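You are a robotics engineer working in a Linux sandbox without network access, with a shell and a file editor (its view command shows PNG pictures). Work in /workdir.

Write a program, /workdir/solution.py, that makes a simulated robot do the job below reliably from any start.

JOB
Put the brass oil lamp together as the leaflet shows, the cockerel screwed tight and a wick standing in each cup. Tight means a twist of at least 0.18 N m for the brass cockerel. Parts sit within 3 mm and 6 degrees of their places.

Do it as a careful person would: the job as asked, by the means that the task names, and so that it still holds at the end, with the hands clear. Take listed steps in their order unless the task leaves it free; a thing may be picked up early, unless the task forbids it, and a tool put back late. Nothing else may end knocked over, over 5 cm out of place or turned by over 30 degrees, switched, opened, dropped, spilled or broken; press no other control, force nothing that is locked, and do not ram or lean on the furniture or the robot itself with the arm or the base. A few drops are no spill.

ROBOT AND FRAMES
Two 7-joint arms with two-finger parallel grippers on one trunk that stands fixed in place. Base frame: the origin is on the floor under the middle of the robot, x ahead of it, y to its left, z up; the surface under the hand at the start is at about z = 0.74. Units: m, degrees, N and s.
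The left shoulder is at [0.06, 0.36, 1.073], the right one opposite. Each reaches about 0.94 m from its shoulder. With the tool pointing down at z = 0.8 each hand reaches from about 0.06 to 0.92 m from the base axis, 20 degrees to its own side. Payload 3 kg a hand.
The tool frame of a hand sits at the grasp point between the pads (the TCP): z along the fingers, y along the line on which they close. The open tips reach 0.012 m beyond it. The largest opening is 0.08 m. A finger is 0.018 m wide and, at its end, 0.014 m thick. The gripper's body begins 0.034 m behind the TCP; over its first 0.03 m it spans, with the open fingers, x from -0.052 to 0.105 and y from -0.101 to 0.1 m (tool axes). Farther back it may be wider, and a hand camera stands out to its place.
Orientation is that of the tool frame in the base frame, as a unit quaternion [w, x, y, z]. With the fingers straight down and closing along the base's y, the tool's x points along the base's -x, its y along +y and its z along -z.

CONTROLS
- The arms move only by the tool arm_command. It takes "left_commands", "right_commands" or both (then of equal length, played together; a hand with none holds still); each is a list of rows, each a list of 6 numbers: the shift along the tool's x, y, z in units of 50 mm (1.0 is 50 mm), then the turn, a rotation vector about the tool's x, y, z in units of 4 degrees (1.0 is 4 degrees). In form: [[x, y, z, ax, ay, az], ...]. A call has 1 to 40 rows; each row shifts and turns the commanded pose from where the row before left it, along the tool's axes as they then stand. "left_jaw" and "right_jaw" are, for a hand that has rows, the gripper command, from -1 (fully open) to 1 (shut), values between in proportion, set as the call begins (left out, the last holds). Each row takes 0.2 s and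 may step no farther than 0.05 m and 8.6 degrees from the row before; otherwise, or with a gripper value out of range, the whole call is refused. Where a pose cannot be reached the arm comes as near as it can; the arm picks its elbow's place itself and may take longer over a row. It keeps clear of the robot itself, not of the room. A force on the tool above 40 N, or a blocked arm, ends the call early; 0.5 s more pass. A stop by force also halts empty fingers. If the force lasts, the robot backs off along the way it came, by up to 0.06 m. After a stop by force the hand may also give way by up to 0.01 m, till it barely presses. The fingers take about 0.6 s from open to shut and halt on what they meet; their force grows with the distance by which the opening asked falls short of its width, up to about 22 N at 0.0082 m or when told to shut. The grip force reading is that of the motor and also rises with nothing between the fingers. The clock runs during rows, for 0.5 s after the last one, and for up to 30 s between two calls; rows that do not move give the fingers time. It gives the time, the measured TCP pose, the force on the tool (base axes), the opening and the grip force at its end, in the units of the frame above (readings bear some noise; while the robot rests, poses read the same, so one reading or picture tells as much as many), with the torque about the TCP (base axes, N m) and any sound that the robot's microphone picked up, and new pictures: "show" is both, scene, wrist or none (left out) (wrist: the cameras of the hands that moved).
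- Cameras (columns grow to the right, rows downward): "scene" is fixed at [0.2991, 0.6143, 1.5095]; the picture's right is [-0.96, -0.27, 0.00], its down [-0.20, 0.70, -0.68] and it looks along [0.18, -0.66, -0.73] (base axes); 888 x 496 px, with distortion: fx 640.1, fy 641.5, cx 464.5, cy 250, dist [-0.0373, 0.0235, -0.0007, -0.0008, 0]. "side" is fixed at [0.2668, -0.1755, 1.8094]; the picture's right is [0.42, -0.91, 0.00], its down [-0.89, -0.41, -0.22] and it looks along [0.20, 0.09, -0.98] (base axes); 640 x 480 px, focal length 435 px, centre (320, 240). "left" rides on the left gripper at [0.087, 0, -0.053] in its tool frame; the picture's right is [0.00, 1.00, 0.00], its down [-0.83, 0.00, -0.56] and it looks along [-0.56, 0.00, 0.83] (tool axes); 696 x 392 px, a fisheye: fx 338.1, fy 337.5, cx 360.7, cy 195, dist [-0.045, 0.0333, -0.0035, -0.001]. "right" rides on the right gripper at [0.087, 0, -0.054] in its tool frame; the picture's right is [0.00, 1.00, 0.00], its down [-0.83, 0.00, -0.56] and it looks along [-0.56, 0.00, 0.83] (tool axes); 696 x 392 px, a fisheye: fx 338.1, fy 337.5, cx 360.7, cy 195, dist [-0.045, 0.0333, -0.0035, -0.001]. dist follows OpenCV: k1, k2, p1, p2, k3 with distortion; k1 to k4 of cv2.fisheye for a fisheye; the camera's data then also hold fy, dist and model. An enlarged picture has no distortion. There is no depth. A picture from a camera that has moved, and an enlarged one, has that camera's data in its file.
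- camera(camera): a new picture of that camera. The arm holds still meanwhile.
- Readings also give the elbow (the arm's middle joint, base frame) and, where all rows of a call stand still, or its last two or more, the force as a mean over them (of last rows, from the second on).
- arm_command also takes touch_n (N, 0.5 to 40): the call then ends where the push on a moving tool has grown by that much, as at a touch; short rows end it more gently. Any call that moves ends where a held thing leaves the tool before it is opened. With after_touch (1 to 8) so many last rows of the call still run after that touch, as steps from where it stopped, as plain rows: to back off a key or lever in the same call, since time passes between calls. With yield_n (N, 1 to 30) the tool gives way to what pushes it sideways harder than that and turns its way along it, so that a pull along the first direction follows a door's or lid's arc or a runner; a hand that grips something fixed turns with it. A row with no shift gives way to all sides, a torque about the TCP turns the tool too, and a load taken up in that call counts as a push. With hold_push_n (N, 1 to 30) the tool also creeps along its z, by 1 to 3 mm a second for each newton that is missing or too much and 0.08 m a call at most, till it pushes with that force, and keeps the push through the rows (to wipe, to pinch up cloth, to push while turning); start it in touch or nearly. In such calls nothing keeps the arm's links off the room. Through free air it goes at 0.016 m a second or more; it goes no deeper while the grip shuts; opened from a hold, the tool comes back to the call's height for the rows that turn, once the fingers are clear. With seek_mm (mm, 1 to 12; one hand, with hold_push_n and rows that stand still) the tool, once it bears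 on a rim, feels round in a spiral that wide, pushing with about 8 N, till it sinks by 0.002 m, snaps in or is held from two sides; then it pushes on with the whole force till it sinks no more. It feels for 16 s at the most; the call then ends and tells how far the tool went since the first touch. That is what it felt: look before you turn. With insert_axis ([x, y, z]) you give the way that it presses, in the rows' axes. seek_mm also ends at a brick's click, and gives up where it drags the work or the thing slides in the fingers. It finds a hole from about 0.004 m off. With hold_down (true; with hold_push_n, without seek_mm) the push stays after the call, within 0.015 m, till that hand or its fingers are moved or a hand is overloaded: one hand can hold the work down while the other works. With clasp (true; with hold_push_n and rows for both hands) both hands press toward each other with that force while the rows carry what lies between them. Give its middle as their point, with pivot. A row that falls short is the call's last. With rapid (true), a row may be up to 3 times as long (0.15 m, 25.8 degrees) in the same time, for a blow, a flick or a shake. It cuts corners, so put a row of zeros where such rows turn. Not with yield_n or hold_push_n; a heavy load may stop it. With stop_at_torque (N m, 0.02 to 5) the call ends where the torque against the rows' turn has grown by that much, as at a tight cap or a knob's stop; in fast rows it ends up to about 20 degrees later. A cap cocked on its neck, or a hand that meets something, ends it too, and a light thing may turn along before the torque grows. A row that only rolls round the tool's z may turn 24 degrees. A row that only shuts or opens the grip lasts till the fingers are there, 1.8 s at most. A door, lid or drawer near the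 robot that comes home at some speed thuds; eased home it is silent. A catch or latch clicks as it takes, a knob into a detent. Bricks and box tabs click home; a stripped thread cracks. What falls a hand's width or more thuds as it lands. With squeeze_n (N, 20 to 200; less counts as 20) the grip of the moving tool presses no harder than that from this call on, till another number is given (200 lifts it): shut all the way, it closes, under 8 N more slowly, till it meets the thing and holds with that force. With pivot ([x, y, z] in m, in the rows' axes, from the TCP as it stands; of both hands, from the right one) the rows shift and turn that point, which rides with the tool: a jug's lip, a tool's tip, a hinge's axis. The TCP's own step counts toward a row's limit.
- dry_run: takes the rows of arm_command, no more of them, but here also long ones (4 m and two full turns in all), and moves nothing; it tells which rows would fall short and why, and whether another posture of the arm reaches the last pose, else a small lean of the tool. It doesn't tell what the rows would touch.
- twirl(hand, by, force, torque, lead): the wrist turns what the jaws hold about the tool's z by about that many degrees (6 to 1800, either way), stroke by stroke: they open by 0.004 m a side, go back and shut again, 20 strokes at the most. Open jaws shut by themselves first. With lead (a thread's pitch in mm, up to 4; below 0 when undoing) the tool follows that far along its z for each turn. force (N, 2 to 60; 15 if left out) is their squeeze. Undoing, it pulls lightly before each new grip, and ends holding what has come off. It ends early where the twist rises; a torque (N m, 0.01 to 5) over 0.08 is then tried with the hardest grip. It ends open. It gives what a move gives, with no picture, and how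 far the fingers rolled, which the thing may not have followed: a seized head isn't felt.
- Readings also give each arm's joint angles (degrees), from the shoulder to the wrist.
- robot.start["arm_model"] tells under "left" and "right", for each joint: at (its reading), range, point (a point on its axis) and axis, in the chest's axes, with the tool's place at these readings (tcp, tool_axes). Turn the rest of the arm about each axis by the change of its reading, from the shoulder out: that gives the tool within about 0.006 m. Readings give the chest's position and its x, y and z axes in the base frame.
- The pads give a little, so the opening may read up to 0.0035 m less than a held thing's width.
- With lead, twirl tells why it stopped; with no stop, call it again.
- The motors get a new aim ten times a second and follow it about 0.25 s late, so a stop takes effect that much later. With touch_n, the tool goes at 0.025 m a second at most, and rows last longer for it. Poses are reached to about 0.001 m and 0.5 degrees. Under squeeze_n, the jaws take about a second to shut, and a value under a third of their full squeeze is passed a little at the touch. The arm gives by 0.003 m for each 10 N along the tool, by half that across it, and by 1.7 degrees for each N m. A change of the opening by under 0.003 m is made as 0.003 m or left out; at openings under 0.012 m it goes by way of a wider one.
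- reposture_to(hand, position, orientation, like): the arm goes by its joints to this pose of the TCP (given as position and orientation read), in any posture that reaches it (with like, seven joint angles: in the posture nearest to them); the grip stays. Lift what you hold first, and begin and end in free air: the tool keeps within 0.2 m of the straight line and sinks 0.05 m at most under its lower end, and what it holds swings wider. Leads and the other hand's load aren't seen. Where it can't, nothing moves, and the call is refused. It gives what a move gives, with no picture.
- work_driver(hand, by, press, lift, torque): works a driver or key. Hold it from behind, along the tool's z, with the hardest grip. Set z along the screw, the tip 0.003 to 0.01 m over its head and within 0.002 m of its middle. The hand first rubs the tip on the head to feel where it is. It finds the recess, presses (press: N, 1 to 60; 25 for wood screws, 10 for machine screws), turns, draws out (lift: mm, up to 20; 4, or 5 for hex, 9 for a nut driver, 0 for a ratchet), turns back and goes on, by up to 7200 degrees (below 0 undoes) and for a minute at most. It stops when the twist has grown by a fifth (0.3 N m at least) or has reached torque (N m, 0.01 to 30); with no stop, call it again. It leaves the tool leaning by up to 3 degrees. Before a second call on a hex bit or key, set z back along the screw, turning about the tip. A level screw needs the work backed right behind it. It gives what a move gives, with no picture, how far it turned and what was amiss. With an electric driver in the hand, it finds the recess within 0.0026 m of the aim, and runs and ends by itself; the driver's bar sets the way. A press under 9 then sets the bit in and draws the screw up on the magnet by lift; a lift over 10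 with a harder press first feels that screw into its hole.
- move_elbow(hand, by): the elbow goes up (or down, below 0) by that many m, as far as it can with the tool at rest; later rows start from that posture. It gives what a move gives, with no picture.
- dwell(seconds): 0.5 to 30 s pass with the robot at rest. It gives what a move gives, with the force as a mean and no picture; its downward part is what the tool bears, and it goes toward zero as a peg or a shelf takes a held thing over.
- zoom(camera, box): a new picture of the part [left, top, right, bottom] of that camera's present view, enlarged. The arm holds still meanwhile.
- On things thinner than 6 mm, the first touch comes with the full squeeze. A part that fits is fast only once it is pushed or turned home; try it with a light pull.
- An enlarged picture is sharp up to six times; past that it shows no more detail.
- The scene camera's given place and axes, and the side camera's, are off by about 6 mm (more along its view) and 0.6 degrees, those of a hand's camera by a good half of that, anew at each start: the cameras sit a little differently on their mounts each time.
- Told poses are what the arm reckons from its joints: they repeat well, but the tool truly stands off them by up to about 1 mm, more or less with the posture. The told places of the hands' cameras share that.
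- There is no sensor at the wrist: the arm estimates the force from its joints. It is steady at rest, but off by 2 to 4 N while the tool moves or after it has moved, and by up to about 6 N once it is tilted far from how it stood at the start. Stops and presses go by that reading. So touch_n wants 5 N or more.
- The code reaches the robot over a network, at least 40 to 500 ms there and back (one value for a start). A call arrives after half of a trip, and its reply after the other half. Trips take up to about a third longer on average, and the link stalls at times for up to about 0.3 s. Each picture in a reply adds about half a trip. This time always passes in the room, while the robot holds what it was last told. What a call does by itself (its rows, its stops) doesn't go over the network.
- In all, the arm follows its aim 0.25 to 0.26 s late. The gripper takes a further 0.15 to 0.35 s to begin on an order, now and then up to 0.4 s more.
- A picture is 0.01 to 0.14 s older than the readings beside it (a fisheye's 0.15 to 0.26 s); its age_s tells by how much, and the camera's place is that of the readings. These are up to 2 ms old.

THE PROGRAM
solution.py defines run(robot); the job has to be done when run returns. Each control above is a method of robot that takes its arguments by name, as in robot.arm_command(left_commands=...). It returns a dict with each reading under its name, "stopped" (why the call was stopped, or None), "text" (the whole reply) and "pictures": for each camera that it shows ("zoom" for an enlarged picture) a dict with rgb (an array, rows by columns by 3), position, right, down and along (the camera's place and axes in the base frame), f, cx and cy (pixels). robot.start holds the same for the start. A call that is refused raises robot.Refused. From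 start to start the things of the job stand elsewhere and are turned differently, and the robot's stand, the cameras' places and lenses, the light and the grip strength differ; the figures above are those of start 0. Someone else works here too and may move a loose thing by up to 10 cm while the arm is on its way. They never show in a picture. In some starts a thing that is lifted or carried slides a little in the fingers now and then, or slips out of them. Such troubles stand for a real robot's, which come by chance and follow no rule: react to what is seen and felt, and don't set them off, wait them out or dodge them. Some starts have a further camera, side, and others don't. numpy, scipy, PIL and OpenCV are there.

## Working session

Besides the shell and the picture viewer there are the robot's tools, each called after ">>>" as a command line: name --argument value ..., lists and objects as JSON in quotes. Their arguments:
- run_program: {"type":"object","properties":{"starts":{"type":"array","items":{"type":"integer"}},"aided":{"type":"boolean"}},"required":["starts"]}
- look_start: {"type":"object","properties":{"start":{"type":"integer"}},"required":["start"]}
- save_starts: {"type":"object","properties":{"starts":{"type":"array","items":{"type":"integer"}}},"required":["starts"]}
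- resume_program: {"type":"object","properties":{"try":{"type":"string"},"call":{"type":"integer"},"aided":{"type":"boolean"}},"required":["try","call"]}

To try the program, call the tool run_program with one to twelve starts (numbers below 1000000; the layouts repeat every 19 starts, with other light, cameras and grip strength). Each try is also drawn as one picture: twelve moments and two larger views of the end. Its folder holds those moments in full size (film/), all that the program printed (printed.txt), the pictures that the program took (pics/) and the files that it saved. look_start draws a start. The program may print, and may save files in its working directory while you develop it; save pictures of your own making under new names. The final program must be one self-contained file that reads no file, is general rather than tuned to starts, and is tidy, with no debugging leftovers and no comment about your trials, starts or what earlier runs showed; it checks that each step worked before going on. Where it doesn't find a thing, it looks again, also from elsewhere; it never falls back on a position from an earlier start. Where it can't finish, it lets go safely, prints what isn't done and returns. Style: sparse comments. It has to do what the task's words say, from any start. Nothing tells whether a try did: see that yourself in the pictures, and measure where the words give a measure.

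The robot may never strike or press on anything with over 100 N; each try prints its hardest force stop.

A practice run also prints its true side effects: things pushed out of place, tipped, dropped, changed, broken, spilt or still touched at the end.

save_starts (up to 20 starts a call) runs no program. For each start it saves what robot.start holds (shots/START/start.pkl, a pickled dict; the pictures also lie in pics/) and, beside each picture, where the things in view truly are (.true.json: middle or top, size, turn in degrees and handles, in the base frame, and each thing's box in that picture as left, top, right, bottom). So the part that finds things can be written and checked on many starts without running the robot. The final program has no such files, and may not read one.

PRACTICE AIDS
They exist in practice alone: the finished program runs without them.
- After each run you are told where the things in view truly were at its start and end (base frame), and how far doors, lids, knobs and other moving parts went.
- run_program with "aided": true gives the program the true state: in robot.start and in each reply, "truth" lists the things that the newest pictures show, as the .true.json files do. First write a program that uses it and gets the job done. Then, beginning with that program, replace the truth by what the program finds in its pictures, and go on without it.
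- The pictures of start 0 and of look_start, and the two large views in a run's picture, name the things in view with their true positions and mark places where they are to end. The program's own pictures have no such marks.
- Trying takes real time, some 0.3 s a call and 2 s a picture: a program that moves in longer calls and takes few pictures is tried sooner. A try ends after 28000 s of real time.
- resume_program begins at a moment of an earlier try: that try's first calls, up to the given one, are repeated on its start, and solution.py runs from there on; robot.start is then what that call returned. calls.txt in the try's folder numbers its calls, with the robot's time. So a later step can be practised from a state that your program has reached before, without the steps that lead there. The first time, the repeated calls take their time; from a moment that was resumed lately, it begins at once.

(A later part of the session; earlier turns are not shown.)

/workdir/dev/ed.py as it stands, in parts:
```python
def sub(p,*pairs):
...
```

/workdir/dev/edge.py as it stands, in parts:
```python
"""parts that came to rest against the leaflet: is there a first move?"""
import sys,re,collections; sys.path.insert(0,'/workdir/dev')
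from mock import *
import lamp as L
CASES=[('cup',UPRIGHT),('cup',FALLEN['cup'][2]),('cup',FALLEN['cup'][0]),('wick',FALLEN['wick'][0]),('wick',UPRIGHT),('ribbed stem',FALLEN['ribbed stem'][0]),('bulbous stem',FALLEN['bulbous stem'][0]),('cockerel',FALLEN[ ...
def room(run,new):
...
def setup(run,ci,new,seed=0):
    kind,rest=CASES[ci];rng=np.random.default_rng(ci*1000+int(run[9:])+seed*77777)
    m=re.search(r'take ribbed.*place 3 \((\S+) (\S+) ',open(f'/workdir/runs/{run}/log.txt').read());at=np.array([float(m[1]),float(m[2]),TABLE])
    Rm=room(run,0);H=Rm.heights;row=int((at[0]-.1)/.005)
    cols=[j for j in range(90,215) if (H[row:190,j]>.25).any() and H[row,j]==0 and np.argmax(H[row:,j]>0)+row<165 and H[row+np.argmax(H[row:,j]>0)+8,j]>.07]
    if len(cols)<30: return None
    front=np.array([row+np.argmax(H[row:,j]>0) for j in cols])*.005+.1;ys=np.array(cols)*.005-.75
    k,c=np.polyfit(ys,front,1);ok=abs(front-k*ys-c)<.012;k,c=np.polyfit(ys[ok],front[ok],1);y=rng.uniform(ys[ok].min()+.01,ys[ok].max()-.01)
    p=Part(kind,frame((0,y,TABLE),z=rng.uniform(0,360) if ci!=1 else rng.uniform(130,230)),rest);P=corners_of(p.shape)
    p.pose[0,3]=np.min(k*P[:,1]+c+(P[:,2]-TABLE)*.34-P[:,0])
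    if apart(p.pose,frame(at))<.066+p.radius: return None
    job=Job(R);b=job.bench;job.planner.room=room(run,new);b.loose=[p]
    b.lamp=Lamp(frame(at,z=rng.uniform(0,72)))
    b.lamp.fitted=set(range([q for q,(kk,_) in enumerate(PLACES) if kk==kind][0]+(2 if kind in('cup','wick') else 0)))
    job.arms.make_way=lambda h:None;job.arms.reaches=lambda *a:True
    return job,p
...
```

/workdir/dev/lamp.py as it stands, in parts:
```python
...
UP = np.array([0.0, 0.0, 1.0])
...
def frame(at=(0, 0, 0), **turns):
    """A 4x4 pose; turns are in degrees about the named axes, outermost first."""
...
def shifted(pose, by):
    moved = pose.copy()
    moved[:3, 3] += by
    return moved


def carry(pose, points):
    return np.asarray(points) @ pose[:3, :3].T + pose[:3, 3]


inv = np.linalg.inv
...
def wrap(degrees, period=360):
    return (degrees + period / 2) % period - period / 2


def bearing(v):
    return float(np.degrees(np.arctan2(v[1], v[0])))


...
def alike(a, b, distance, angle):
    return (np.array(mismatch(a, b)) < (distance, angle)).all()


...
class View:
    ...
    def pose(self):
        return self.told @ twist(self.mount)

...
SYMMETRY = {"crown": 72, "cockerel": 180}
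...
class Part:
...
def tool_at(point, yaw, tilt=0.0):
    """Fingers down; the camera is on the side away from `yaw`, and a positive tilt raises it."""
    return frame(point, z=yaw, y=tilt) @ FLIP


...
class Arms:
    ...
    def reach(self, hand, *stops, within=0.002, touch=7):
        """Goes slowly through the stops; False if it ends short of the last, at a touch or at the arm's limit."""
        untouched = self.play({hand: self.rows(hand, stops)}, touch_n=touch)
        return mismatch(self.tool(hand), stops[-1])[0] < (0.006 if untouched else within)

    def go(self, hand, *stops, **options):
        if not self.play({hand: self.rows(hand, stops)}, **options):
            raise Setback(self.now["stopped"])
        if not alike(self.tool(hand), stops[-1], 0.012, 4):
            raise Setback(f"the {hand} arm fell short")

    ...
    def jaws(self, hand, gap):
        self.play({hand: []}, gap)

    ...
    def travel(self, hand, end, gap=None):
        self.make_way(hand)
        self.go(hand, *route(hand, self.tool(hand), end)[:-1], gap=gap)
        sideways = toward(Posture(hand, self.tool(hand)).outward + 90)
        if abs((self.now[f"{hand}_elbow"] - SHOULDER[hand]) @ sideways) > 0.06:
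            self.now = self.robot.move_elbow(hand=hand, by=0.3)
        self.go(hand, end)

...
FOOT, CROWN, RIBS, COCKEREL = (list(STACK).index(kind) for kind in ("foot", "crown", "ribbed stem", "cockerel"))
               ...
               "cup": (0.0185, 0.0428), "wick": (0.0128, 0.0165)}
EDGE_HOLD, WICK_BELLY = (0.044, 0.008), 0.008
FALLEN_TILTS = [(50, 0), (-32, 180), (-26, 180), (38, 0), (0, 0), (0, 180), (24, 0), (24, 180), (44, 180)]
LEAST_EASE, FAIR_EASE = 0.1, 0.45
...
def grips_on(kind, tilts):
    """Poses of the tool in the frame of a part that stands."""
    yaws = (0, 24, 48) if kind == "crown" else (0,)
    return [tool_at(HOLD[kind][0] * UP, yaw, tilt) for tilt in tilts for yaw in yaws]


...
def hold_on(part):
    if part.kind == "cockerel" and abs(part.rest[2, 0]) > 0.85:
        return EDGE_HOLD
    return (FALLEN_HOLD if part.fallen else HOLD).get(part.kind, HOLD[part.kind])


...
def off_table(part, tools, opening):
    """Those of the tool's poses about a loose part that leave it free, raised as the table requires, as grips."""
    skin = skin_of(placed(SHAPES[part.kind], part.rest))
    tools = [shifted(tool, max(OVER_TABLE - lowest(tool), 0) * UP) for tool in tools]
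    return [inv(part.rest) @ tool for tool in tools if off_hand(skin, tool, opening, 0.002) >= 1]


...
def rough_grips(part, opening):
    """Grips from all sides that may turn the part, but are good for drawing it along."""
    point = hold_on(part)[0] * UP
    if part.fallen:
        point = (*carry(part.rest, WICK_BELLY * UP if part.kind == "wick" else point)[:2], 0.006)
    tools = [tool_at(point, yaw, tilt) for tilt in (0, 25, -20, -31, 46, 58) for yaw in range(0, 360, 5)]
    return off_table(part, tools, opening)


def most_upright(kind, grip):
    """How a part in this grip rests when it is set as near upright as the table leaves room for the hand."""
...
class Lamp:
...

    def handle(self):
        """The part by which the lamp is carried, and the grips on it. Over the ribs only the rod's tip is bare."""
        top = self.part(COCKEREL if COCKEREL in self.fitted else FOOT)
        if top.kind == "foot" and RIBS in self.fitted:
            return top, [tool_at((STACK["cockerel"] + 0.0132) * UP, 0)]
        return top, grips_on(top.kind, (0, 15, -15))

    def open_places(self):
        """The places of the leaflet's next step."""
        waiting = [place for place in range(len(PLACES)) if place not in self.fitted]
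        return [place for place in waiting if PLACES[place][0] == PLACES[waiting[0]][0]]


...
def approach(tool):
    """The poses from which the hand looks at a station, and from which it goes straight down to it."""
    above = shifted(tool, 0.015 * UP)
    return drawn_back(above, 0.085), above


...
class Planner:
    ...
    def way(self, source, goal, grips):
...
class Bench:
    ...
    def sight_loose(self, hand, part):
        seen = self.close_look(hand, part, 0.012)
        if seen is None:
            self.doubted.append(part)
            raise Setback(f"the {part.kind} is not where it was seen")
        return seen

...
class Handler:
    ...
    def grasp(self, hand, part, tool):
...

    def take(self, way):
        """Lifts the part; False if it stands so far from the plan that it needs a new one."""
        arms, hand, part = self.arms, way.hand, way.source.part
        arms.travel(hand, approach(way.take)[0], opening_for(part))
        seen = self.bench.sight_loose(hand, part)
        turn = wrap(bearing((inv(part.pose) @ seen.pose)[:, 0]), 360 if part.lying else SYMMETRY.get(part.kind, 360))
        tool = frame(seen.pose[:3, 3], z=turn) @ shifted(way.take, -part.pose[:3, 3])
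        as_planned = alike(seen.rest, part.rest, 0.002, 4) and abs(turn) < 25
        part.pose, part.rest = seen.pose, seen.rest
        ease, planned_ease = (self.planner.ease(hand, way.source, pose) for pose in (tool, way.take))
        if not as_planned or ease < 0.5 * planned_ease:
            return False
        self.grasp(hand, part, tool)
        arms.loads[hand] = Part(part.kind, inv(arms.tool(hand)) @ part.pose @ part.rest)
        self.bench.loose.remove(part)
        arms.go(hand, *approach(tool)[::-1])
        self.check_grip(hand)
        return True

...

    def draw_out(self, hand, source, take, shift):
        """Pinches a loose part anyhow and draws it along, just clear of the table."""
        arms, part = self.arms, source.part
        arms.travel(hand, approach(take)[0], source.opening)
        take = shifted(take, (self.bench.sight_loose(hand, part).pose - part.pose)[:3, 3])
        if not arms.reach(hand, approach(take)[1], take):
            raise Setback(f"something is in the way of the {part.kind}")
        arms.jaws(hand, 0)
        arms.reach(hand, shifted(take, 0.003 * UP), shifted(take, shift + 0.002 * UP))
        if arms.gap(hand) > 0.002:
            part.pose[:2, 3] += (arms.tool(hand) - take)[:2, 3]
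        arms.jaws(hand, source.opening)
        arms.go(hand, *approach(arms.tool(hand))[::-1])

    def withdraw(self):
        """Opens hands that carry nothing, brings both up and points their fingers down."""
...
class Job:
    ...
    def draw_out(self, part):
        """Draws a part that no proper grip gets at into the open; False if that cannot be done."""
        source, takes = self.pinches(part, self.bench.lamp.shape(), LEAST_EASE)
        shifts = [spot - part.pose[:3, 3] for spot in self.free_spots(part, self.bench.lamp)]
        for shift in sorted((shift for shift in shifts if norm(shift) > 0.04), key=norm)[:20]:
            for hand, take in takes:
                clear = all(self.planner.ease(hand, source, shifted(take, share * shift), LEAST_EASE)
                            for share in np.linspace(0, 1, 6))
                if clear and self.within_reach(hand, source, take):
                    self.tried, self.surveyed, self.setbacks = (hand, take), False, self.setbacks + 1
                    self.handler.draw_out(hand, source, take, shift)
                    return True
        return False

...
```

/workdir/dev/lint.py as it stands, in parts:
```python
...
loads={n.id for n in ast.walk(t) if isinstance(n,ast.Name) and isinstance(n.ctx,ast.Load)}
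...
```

```bash
cd /workdir; export OMP_NUM_THREADS=1; cat > /tmp/e.py <<'E'
import sys; sys.path.insert(0,'/workdir/dev')
from ed import sub
sub('src/g_plan.py',
('''EDGE_HOLD, WICK_BELLY = (0.044, 0.008), 0.008
''','''EDGE_HOLD, WICK_BELLY_AND_STEM = (0.044, 0.008), (0.008, 0.028)
'''),
(('''    point = hold_on(part)[0] * UP
    if part.fallen:''','''    return off_table(part, tools, opening)


def most_upright'''),'''    heights = WICK_BELLY_AND_STEM if part.kind == "wick" and part.fallen else hold_on(part)[:1]
    points = [carry(part.rest, height * UP) * (1, 1, 0.3 if part.fallen else 1) for height in heights]
    tools = [tool_at(*pose) for pose in itertools.product(points, range(0, 360, 5), (0, 25, -20, -31, 46, 58))]
'''),
(('''    def handle(self):''','''    def open_places(self):'''),'''    def handle(self):
        """The part by which the lamp is carried, and the grips on it. Over the ribs too little of the rod is bare."""
        top = self.part(COCKEREL if COCKEREL in self.fitted else FOOT)
        return top, [] if top.kind == "foot" and RIBS in self.fitted else grips_on(top.kind, (0, 15, -15))

'''))
sub('src/i_handling.py',
(('''    def take(self, way):''','''        self.grasp(hand, part, tool)
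        arms.loads[hand] = Part('''),'''    def aim(self, hand, source, planned):
        """The tool's pose at a loose part after a look from near by; None if the part needs a new plan."""
        part = source.part
        self.arms.travel(hand, approach(planned)[0], source.opening)
        seen = self.bench.sight_loose(hand, part)
        turn = wrap(bearing((inv(part.pose) @ seen.pose)[:, 0]), 360 if part.lying else SYMMETRY.get(part.kind, 360))
        tool = frame(seen.pose[:3, 3], z=turn) @ shifted(planned, -part.pose[:3, 3])
        as_planned = alike(seen.rest, part.rest, 0.002, 4) and abs(turn) < 25
        part.pose, part.rest = seen.pose, seen.rest
        ease, planned_ease = (self.planner.ease(hand, source, pose) for pose in (tool, planned))
        return tool if as_planned and ease >= 0.5 * planned_ease else None

    def take(self, way):
        """Lifts the part; False if it needs a new plan."""
        arms, hand, part = self.arms, way.hand, way.source.part
        tool = self.aim(hand, way.source, way.take)
        if tool is None:
            return False
'''),
(('''    def draw_out(self, hand, source, take, shift):''','''        if not arms.reach(hand, approach(take)[1], take):'''),'''    def draw_out(self, hand, source, planned, shift):
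        """Pinches a loose part anyhow and draws it along, just clear of the table; False if it needs a new plan."""
        arms, part = self.arms, source.part
        take = self.aim(hand, source, planned)
        if take is None:
            return False
'''),
('''        arms.jaws(hand, source.opening)
        arms.go(hand, *approach(arms.tool(hand))[::-1])
''','''        arms.jaws(hand, source.opening)
        arms.go(hand, *approach(arms.tool(hand))[::-1])
        return True
'''))
sub('src/j_job.py',
('''                    self.tried, self.surveyed, self.setbacks = (hand, take), False, self.setbacks + 1
                    self.handler.draw_out(hand, source, take, shift)
''','''                    self.tried, self.setbacks = (hand, take), self.setbacks + 1
                    self.surveyed = not self.handler.draw_out(hand, source, take, shift)
'''))
E
python3 /tmp/e.py; sh dev/build.sh; python3 dev/lint.py; grep -n -A10 "^def rough_grips" dev/lamp.py; cd dev; sed -i "s/('wick',UPRIGHT),/('wick',UPRIGHT),/; s/('cockerel',FALLEN\['cockerel'\]\[0\])\]/('cockerel',FALLEN['cockerel'][0]),('wick',FALLEN['wick'][2]),('wick',FALLEN['wick'][3])]/; s/z=rng.uniform(0,360) if ci!=1 else rng.uniform(130,230)/z=rng.uniform(130,230) if ci in (1,8) else rng.uniform(-40,40) if ci==9 else rng.uniform(0,360)/" edge.py; grep -n "CASES=\|ci in" edge.py | cut -c1-330; timeout 560 python3 edge.py 1 389
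```

```text
once: ['numpy']
undefined: {'touch'}
ignore {'mask'}
long: []
951:def rough_grips(part, opening):
952-    """Grips from all sides that may turn the part, but are good for drawing it along."""
953-    heights = WICK_BELLY_AND_STEM if part.kind == "wick" and part.fallen else hold_on(part)[:1]
954-    points = [carry(part.rest, height * UP) * (1, 1, 0.3 if part.fallen else 1) for height in heights]
955-    tools = [tool_at(*pose) for pose in itertools.product(points, range(0, 360, 5), (0, 25, -20, -31, 46, 58))]
956-    return off_table(part, tools, opening)
957-
958-
959-def most_upright(kind, grip):
960-    """How a part in this grip rests when it is set as near upright as the table leaves room for the hand."""
961-    tips = sorted(np.radians(np.arange(-180, 180, 2)), key=abs)
5:CASES=[('cup',UPRIGHT),('cup',FALLEN['cup'][2]),('cup',FALLEN['cup'][0]),('wick',FALLEN['wick'][0]),('wick',UPRIGHT),('ribbed stem',FALLEN['ribbed stem'][0]),('bulbous stem',FALLEN['bulbous stem'][0]),('cockerel',FALLEN['cockerel'][0]),('wick',FALLEN['wick'][2]),('wick',FALLEN['wick'][3])]
16:    p=Part(kind,frame((0,y,TABLE),z=rng.uniform(130,230) if ci in (1,8) else rng.uniform(-40,40) if ci==9 else rng.uniform(0,360)),rest);P=corners_of(p.shape)
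36:            for r in P.imap(trial,[(run,ci,new) for run in runs for ci in map(int,sys.argv[2] if len(sys.argv)>2 else range(8))]):
1 wick 108 {'none': 17, 'draw': 7} 108:0.22 109:0.21 110:0.31 111:0.31 112:0.25 114:0.23 115:0.19 118:0.18 119:0.23 134:0.22 135:0.18 137:0.16 138:0.22 139:0.23 140:0.27 142:0.23 143:0.31
1 wick 135 {'draw': 9, 'none': 15} 110:0.31 112:0.26 113:0.26 115:0.20 116:0.19 118:0.18 119:0.22 133:0.22 137:0.15 138:0.22 139:0.23 140:0.25 141:0.13 142:0.23 143:0.29
1 wick 50 {'none': 22, 'draw': 2} 108:0.30 109:0.22 110:0.32 111:0.32 112:0.26 113:0.26 114:0.23 115:0.27 116:0.19 118:0.16 119:0.22 132:0.26 133:0.22 134:0.29 135:0.22 137:0.18 138:0.23 139:0.22 140:0.26 141:0.17 142:0.27 143:0.30
```

```bash
cd /workdir; ls; ls dev | head -100; md5sum solution.py dev/final_024.py; wc src/*.py
```

```text
dev
pics
runs
shots
solution.py
src
start0
a.jpg
armlog.py
b.jpg
base.py
bend.py
build.sh
cal.py
cb2.py
closebench.py
collect.py
data.py
dbg.py
depth.py
ed.py
edge.py
edge2.py
edge3.py
edge4.py
empty.py
exp_elbow.py
final_024.py
fk.py
hm.py
hough.py
lab.py
lab2.py
lab3.py
lab4.py
lamp.py
lamp_old.py
lay.png
lay.py
lint.py
loadray.py
m_left0.jpg
m_left1.jpg
m_left2.jpg
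m_right0.jpg
m_right1.jpg
m_right2.jpg
m_scene0.jpg
m_scene1.jpg
m_scene2.jpg
m_side0.jpg
m_side1.jpg
m_side2.jpg
mk.sh
mkdrop.sh
mkworld.py
mm.txt
mock.py
mockfall.py
mockmove.py
mont.py
mounts.pkl
moves.py
pics.py
res139.py
resurvey.py
right.py
rooms.py
rooms2.py
sheet.py
show.py
sight.pkl
sinktest.py
solution_011.py
src_011
src_013
src_014
src_016pre
src_018
src_021
src_027pre
src_030pre
t1.py
t10.py
t11.py
t12.py
t13.py
t139.py
t139b.py
t14.py
t15.py
t2.py
t3.py
t4.py
t5.py
t6.py
t7.py
t8.py
t9.py
tail.py
tplan.py
tsurv.py
viz.py
wickgrip.py
wickstat.py
worlds
de3281bbeacc34af7cf98de731bdf95b  solution.py
e1b63a9c21208c9686377d0ae20e8e89  dev/final_024.py
    84    225   1977 src/a_geom.py
   165   1128   8562 src/b_shapes.py
   150    911   7560 src/c_vision.py
   238   1478  12428 src/d_survey.py
    90    605   4339 src/e_hand.py
   160    807   7301 src/f_arms.py
   251   1513  12056 src/g_plan.py
   306   1822  15715 src/h_bench.py
   281   1598  14805 src/i_handling.py
   336   1882  17253 src/j_job.py
  2061  11969 101996 total
```

```bash
cd /workdir; cat dev/build.sh dev/mk.sh
```

```text
cd /workdir; cat src/[a-z]_*.py > ${1:-dev/lamp.py}
cd /workdir; sh dev/build.sh; cat dev/lamp.py dev/tail.py > solution.py; python3 -c "import ast;ast.parse(open('solution.py').read())"; python3 -m pyflakes dev/lamp.py 2>/dev/null
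```

```bash
cd /workdir; cp dev/final_024.py solution.py; cat src/a_geom.py src/b_shapes.py src/c_vision.py
```

```text
"""Puts the brass oil lamp together: stems, crown, cockerel, five cups and five wicks."""
import copy
import itertools
from dataclasses import dataclass, field

import cv2
import numpy as np
from scipy import ndimage
from scipy.optimize import linear_sum_assignment
from scipy.spatial.transform import Rotation

TABLE = 0.74
UP = np.array([0.0, 0.0, 1.0])
HANDS = ("left", "right")


# ---------------------------------------------------------------- frames

def frame(at=(0, 0, 0), **turns):
    """A 4x4 pose; turns are in degrees about the named axes, outermost first."""
    pose = np.eye(4)
    for axis, degrees in turns.items():
        pose[:3, :3] = pose[:3, :3] @ cv2.Rodrigues(np.eye(3)["xyz".index(axis)] * np.radians(degrees))[0]
    pose[:3, 3] = at
    return pose


def twist(six):
    pose = frame(six[:3])
    pose[:3, :3] = cv2.Rodrigues(np.array(six[3:], float))[0]
    return pose


def shifted(pose, by):
    moved = pose.copy()
    moved[:3, 3] += by
    return moved


def carry(pose, points):
    return np.asarray(points) @ pose[:3, :3].T + pose[:3, 3]


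inv = np.linalg.inv
norm = np.linalg.norm


def unit(v):
    return v / np.maximum(norm(v, axis=-1, keepdims=True), 1e-12)


def wrap(degrees, period=360):
    return (degrees + period / 2) % period - period / 2


def bearing(v):
    return float(np.degrees(np.arctan2(v[1], v[0])))


def toward(degrees):
    return np.array([np.cos(np.radians(degrees)), np.sin(np.radians(degrees)), 0.0])


def apart(a, b):
    return float(norm(a[:2, 3] - b[:2, 3]))


def mismatch(a, b):
    step = inv(a) @ b
    return norm(step[:3, 3]), np.degrees(Rotation.from_matrix(step[:3, :3]).magnitude())


def alike(a, b, distance, angle):
    return (np.array(mismatch(a, b)) < (distance, angle)).all()


def thinned(points, cell):
    return points[np.unique(np.floor(points / cell) @ (1e8, 1e4, 1), return_index=True)[1]]


def lean(pose):
    return float(np.degrees(np.arccos(np.clip(pose[2, 2], -1, 1))))


# ---------------------------------------------------------------- shapes

class Piece:
    """A solid made from an anticlockwise polygon (mm); corners sharper than `crease` show as edges."""
    CELL = 0.00025

    def __init__(self, polygon, crease=25):
        self.corners = np.array(polygon, float) / 1000
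        self.sides = np.roll(self.corners, -1, 0) - self.corners
        self.normals = unit(self.sides[:, ::-1] * [1, -1])
        self.sharp = (self.normals * np.roll(self.normals, 1, 0)).sum(1) < np.cos(np.radians(crease))
        self.outline = np.vstack([np.linspace(a, a + d, int(norm(d) / 0.005) + 1, endpoint=False)
                                  for a, d in zip(self.corners, self.sides)])

    def fill(self, corners):
        self.origin = corners.min(0) - 0.001
        cells = np.round((corners - self.origin) / self.CELL).astype(np.int32)
        grid = np.zeros(cells.max(0)[::-1] + 4, np.uint8)
        self.grid = cv2.erode(cv2.fillPoly(grid, [cells], 1), np.ones((5, 5), np.uint8)) > 0

    def covers(self, a, b):
        col = np.clip((a - self.origin[0]) / self.CELL + 0.5, 0, self.grid.shape[1] - 1).astype(int)
        row = np.clip((b - self.origin[1]) / self.CELL + 0.5, 0, self.grid.shape[0] - 1).astype(int)
        return self.grid[row, col]

    def hides(self, points, eye):
        way = unit(eye - points)
        along = ((self.middle - points) * way).sum(1)
        chord = self.radius ** 2 - ((self.middle - points) ** 2).sum(1) + along ** 2
        half = np.sqrt(np.maximum(chord, 0))
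        near = (chord > 0) & (along + half > 0)
        steps = np.linspace(np.maximum(along - half, 0)[near], (along + half)[near], 16 + int(self.radius / 0.0009)).T
        hidden = np.zeros(len(points), bool)
        hidden[near] = self.holds(points[near, None] + steps[..., None] * way[near, None]).any(1)
        return hidden


def dotted(a, b, spacing=0.0012):
    count = int(np.clip(norm(b - a) / spacing, 1, 40))
    return a + (np.arange(count)[:, None] + 0.5) / count * (b - a), np.tile(unit(b - a), (count, 1))


class Round(Piece):
    """The polygon, as (radius, height), turned about z."""

    def __init__(self, polygon, crease=25):
        super().__init__(polygon, crease)
        r, z = self.corners.T
        self.fill(np.c_[np.where(r > 0, r, -0.002), z])
        self.middle = UP * (z.min() + z.max()) / 2
        self.radius = np.hypot(r, z - self.middle[2]).max()
        turn = np.linspace(0, 2 * np.pi, 20, endpoint=False)
        rims = [np.c_[a * np.cos(turn), a * np.sin(turn), b + 0 * turn] for a, b in self.corners]
        self.facets = [np.vstack([rims[i - 1], rims[i]]) for i in range(len(r)) if r[i - 1] + r[i] > 0]
        self.skin = np.array([a * toward(t) + b * UP for a, b in self.outline
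                              for t in np.linspace(0, 360, int(a / 0.001) + 1, endpoint=False)])

    def holds(self, p):
        return self.covers(np.hypot(p[..., 0], p[..., 1]), p[..., 2])

    def edges(self, eye):
        out, azimuth = np.hypot(*eye[:2]) + 1e-9, np.arctan2(eye[1], eye[0])
        for i, (r, z) in enumerate(self.corners):
            if r > 0:
                turn = np.linspace(0, 2 * np.pi, int(np.clip(r / 0.0002, 16, 110)), endpoint=False)
                sight = np.c_[out * np.cos(turn - azimuth) - r, eye[2] - z + 0 * turn]
                before, after = sight @ self.normals[i - 1] > 0, sight @ self.normals[i] > 0
                turn = turn[(before != after) | (self.sharp[i] & after)]
                cos, sin = np.cos(turn), np.sin(turn)
                yield np.c_[r * cos, r * sin, z + 0 * turn], np.c_[-sin, cos, 0 * turn]
            (nr, nz), (dr, dz) = self.normals[i], self.sides[i]
            if r + dr > 0 and abs(nr * r - nz * (eye[2] - z)) < abs(nr) * out:
                spread = np.arccos((nr * r - nz * (eye[2] - z)) / (nr * out))
                for way in (toward(np.degrees(azimuth + spread)), toward(np.degrees(azimuth - spread))):
                    yield dotted(r * way + z * UP, (r + dr) * way + (z + dz) * UP)


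class Slab(Piece):
    """The polygon, as (x, z), drawn out along y."""

    def __init__(self, polygon, thickness, crease=25):
        super().__init__(polygon, crease)
        self.fill(self.corners)
        self.half = np.array([0, thickness / 2000, 0])
        self.flat = np.insert(self.corners, 1, 0, axis=1)
        self.middle = (self.flat.min(0) + self.flat.max(0)) / 2
        self.radius = norm(self.flat + self.half - self.middle, axis=1).max()
        self.facets = [self.flat + self.half, self.flat - self.half]
        self.facets += [np.array([a + self.half, b + self.half, b - self.half, a - self.half])
                        for a, b in zip(self.flat, np.roll(self.flat, 1, 0))]
        self.skin = np.vstack([np.insert(self.outline, 1, y, axis=1) for y in (self.half[1], -self.half[1])])

    def holds(self, p):
        return (np.abs(p[..., 1]) < self.half[1] - 0.0004) & self.covers(p[..., 0], p[..., 2])

    def edges(self, eye):
        facing = ((eye[[0, 2]] - self.corners) * self.normals).sum(1) > 0
        for i, (a, b) in enumerate(zip(self.flat, np.roll(self.flat, -1, 0))):
            for side in (self.half, -self.half):
                if facing[i] or (eye - side) @ side > 0:
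                    yield dotted(a + side, b + side)
            if facing[i] != facing[i - 1] or (facing[i] and self.sharp[i]):
                yield dotted(a + self.half, a - self.half)


def placed(shape, pose):
    """A shape is a list of (piece, pose)."""
    return [(piece, pose @ own) for piece, own in shape]


def skin_of(shape):
    return np.vstack([np.empty((0, 3))] + [carry(pose, piece.skin) for piece, pose in shape])


def visible_edges(shape, eye, screens=()):
    """Points and directions of the shape's edges that neither it nor the screens hide from the eye."""
    points, ways = [], []
    for piece, pose in shape:
        for p, w in piece.edges(carry(inv(pose), eye)):
            points.append(carry(pose, p))
            ways.append(w @ pose[:3, :3].T)
    points, ways = np.vstack(points), np.vstack(ways)
    for piece, pose in [*shape, *screens]:
        back = inv(pose)
        shown = ~piece.hides(carry(back, points), carry(back, eye))
        points, ways = points[shown], ways[shown]
    return points, ways


RING_RADIUS = 0.066
RINGS = [frame(z=72 * i) @ frame((RING_RADIUS, 0, 0)) for i in range(5)]
RING = Round([(10.4, 0), (15.5, 0), (15.5, 6), (12, 6), (10.4, 4.4)])
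SPOKE = Slab([(13, 1), (51, 1), (51, 5), (13, 5)], 7)
COCKEREL_PLATE = [
    (3.5, 20), (2.5, 27.5), (10, 30.7), (14.7, 37.5), (15.3, 45), (15.6, 53), (17, 54), (16.3, 57), (21.5, 59),
    (16.5, 61.8), (17.3, 64.6), (15, 64.3), (13.5, 67.8), (11.8, 65.2), (9, 66.6), (8.8, 61.5), (6, 50.5),
    (2, 46.3), (-4.5, 47.5), (-8, 53.5), (-12.5, 60.4), (-18.6, 61.3), (-22.6, 57.8), (-19, 57), (-23.2, 50.8),
    (-18.3, 50.5), (-22.3, 43.3), (-17.3, 44.5), (-18.7, 36.5), (-13, 38.5), (-8.5, 31), (-2.3, 27.5), (-3.3, 20)]


def whole(*pieces):
    return [(piece, frame()) for piece in pieces]


# The ribbed stem's ends differ only by this countersink in its underside.
SINK = whole(Round([(5.7, 0), (5.9, 0), (5.8, 0.1)]))
SHAPES = {
    "foot": whole(Round([(0, 0), (66, 0), (66, 5), (60, 8), (59, 13), (46, 22), (26.5, 29.5), (15, 38),
                         (18.5, 42.5), (16, 50), (0, 50)], 40),
                  Round([(0, 50), (4, 50), (4, 171), (0, 171)]),
                  Round([(0, 171), (4, 171), (4, 181), (3, 182.3), (0, 182.3)])),
    "bulbous stem": whole(Round([(4.4, 0), (15, 0), (15, 4), (11, 7.5), (16, 11), (20, 16), (22, 22), (21.5, 28),
                                 (18, 35), (13.5, 42), (10.3, 47), (10, 50), (14, 52), (14, 56), (4.4, 56)])),
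    "crown": whole(Round([(4.4, 0), (14, 0), (14, 22), (4.4, 22)]))
    + [(RING, ring) for ring in RINGS] + [(SPOKE, frame(z=72 * i)) for i in range(5)],
    "ribbed stem": whole(Round([(4.4, 0), (13.5, 0), (13.5, 4), (10.5, 8.5), (13.2, 12.5), (10.5, 16.5), (13.2, 20.5),
                                (10.5, 24.5), (13.2, 28.5), (10.5, 32.5), (13.5, 38), (13.5, 42), (4.4, 42)], 40)),
    "cockerel": whole(Round([(0, 0), (15, 0), (15, 13.3), (12, 17.5), (4, 21), (0, 21)]), Slab(COCKEREL_PLATE, 8)),
    "cup": whole(Round([(0, 0), (9.7, 0), (9.7, 7), (16, 7), (21.5, 11.5), (22, 15), (22, 22), (20.5, 22), (19.5, 14.5),
                        (12, 11), (0, 11)], 50)),
    "wick": whole(Round([(0, 0), (6, 0), (9, 3), (9, 10.5), (7, 13.5), (3.4, 17), (3, 28), (1, 34),
                         (0, 34)], 100)),
}


# ---------------------------------------------------------------- pictures

class View:
    """A picture with its lens; `told` is the camera's pose as reported, `mount` the correction found for it."""

    def __init__(self, picture, mount=None):
        self.rgb = picture["rgb"]
        self.focal = np.array([picture["f"], picture.get("fy", picture["f"])])
        self.centre = np.array([picture["cx"], picture["cy"]], float)
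        self.fisheye = picture["dist"] if picture.get("model") == "fisheye" else None
        self.told = frame(picture["position"])
        self.told[:3, :3] = np.array([picture["right"], picture["down"], picture["along"]]).T
        self.mount = np.zeros(6) if mount is None else mount
        self._slopes = None

    @property
    def pose(self):
        return self.told @ twist(self.mount)

    def lens(self, p):
        depth = np.maximum(p[..., 2:], 1e-3)
        if self.fisheye is None:
            return self.centre + self.focal * p[..., :2] / depth
        off = norm(p[..., :2], axis=-1, keepdims=True) + 1e-9
        angle = np.arctan2(off, depth)
        bent = angle * (1 + sum(k * angle ** (2 * i + 2) for i, k in enumerate(self.fisheye)))
        return self.centre + self.focal * p[..., :2] * bent / off

    def pixels(self, points):
        return self.lens(carry(inv(self.pose), points))

    def on_level(self, pixels, z):
        flat = (np.array(pixels, float) - self.centre) / self.focal
        if self.fisheye is not None:
            flat = cv2.fisheye.undistortPoints(flat.reshape(-1, 1, 2), np.eye(3), np.array(self.fisheye))
        rays = np.insert(flat.reshape(-1, 2), 2, 1, axis=1) @ self.pose[:3, :3].T
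        return self.pose[:3, 3] + rays * (z - self.pose[2, 3]) / np.minimum(rays[:, 2:], -1e-3)

    def shows(self, pixels, border=4):
        return ((pixels > border) & (pixels < np.array(self.rgb.shape[1::-1]) - 1 - border)).all(-1)

    @property
    def slopes(self):
        """Per pixel: how clearly an edge runs there (0 to 1), as a vector at twice its angle, and its steepness."""
        if self._slopes is None:
            image = cv2.GaussianBlur(np.sqrt(self.rgb.astype(np.float32) + 4), (0, 0), 1.3)
            dx, dy = (cv2.Sobel(image, -1, i, 1 - i, scale=1 / 8) for i in (1, 0))
            cos, sin = (dx * dx - dy * dy).sum(2), 2 * (dx * dy).sum(2)
            power = np.hypot(cos, sin)
            clear = 1 / (power + max(12 * np.median(power), 0.01))
            self._slopes = np.dstack([cos * clear, sin * clear, np.sqrt(power)])
        return self._slopes


def sample(image, pixels):
    spots = pixels.reshape(-1, pixels.shape[-2], 2).astype(np.float32)
    return cv2.remap(image, spots, None, cv2.INTER_LINEAR).reshape(*pixels.shape[:-1], *image.shape[2:])


def doubled(normals):
    return np.stack([normals[..., 0] ** 2 - normals[..., 1] ** 2, 2 * normals[..., 0] * normals[..., 1]], -1)


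class Match:
    """A shape's edges laid over one picture. `place(x)` is the shape's pose as the camera sees it."""

    def __init__(self, view, shape, place, screens=()):
        self.view, self.shape, self.place = view, shape, place
        self.screens = placed(screens, inv(view.pose))

    def lay(self, x):
        back = inv(self.place(x))
        points, ways = visible_edges(self.shape, back[:3, 3], placed(self.screens, back))
        pixels = self.pixels(x, points)
        along = unit(self.pixels(x, points + 1e-4 * ways) - pixels)
        shown = self.view.shows(pixels)
        self.points, self.normals = points[shown], along[shown, ::-1] * [1, -1]
        self.scale = self.view.focal[0] / 1000 / norm(carry(self.place(x), points.mean(0))) if len(points) else 1
        return len(self.points) >= 20

    def pixels(self, x, points=None):
        return self.view.lens(carry(self.place(x), self.points if points is None else points))

    def sweep(self, trials, blur_mm):
        """How well the edges lie for each of the trial values."""
        shrink = max(1.0, blur_mm * self.scale / 1.5)
        field = cv2.resize(self.view.slopes[..., :2], None, fx=1 / shrink, fy=1 / shrink, interpolation=cv2.INTER_AREA)
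        field = cv2.GaussianBlur(field, (0, 0), blur_mm * self.scale / shrink)
        every = max(1, len(self.points) // 250)
        poses = np.array([self.place(trial) for trial in trials])
        pixels = self.view.lens(self.points[::every] @ poses[:, :3, :3].transpose(0, 2, 1) + poses[:, None, :3, 3])
        return (sample(field, (pixels + 0.5) / shrink - 0.5) * doubled(self.normals[::every])).sum(2).mean(1)

    def nearest(self, x, reach):
        """For each point, how far along its normal the best edge lies (pixels), and how clear that edge is."""
        steps = np.arange(-int(reach) - 2, int(reach) + 3)
        seen = sample(self.view.slopes, self.pixels(x)[:, None] + steps[:, None] * self.normals[:, None])
        clear = (seen[..., :2] * doubled(self.normals)[:, None]).sum(2)[:, 1:-1]
        before, steep, after = seen[:, :-2, 2], seen[:, 1:-1, 2], seen[:, 2:, 2]
        clear = np.where((steep > before) & (steep >= after), np.maximum(clear, 0), 0)
        offsets = steps[1:-1] + (after - before) / np.maximum(2 * (2 * steep - before - after), 1e-6)
        best = np.arange(len(seen)), np.argmax(clear / (1 + (steps[1:-1] / reach) ** 2), 1)
        return np.where(clear[best] > 0, offsets[best], 0), clear[best]

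    def score(self, x):
        tolerance = max(1.2, 0.3 * self.scale)
        offsets, clear = self.nearest(x, 2 * tolerance)
        return float(np.mean((np.abs(offsets) < tolerance) * np.minimum(clear / 0.5, 1)))


def refine(matches, x, spread, reaches_mm=(1.5, 1.0, 0.7, 0.5, 0.4, 0.4)):
    """Least-squares fit of x to the matches; `spread` is how far each value may be expected to be from zero."""
    x, spread = np.array(x, float), np.array(spread, float)
    for i, reach_mm in enumerate(reaches_mm):
        if i % 3 == 0 and not all([match.lay(x) for match in matches]):
            return x, 0.0
        rows, misses, weights = [], [], []
        for match in matches:
            reach = max(2.0, reach_mm * match.scale)
            offsets, clear = match.nearest(x, reach)
            base = match.pixels(x)
            rows.append(np.array([((match.pixels(x + d) - base) * match.normals).sum(1)
                                  for d in np.diag(spread * 1e-3)]).T * 1e3 / reach)
            misses.append(offsets / reach)
            weights.append(clear ** 2)
        rows, misses, weights = np.vstack(rows), np.concatenate(misses), np.concatenate(weights)
        step = np.zeros(len(x))
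        for _ in range(4):
            w = weights / (1 + (2.5 * (misses - rows @ step)) ** 2)
            step = np.linalg.solve(rows.T * w @ rows + np.eye(len(x)), rows.T * w @ misses - x / spread)
        x += step * spread
    return x, min(match.score(x) for match in matches)


def locate(view, shape, pose_of, spread, search, screens=(), blur_mm=0.8):
    """Fits pose_of(x), starting from the best of a grid (`search`: a list of values for each of the first x)."""
    to_camera = inv(view.pose)
    match = Match(view, shape, lambda x: to_camera @ pose_of(x), screens)
    x = np.zeros(len(spread))
    if not match.lay(x):
        return pose_of(x), 0.0
    trials = np.array([[*values, *x[len(values):]] for values in itertools.product(*search)])
    x, score = refine([match], trials[np.argmax(match.sweep(trials, blur_mm))], spread)
    return pose_of(x), score


def span(half, step):
    return np.arange(-round(half / step), round(half / step) + 1) * step
```

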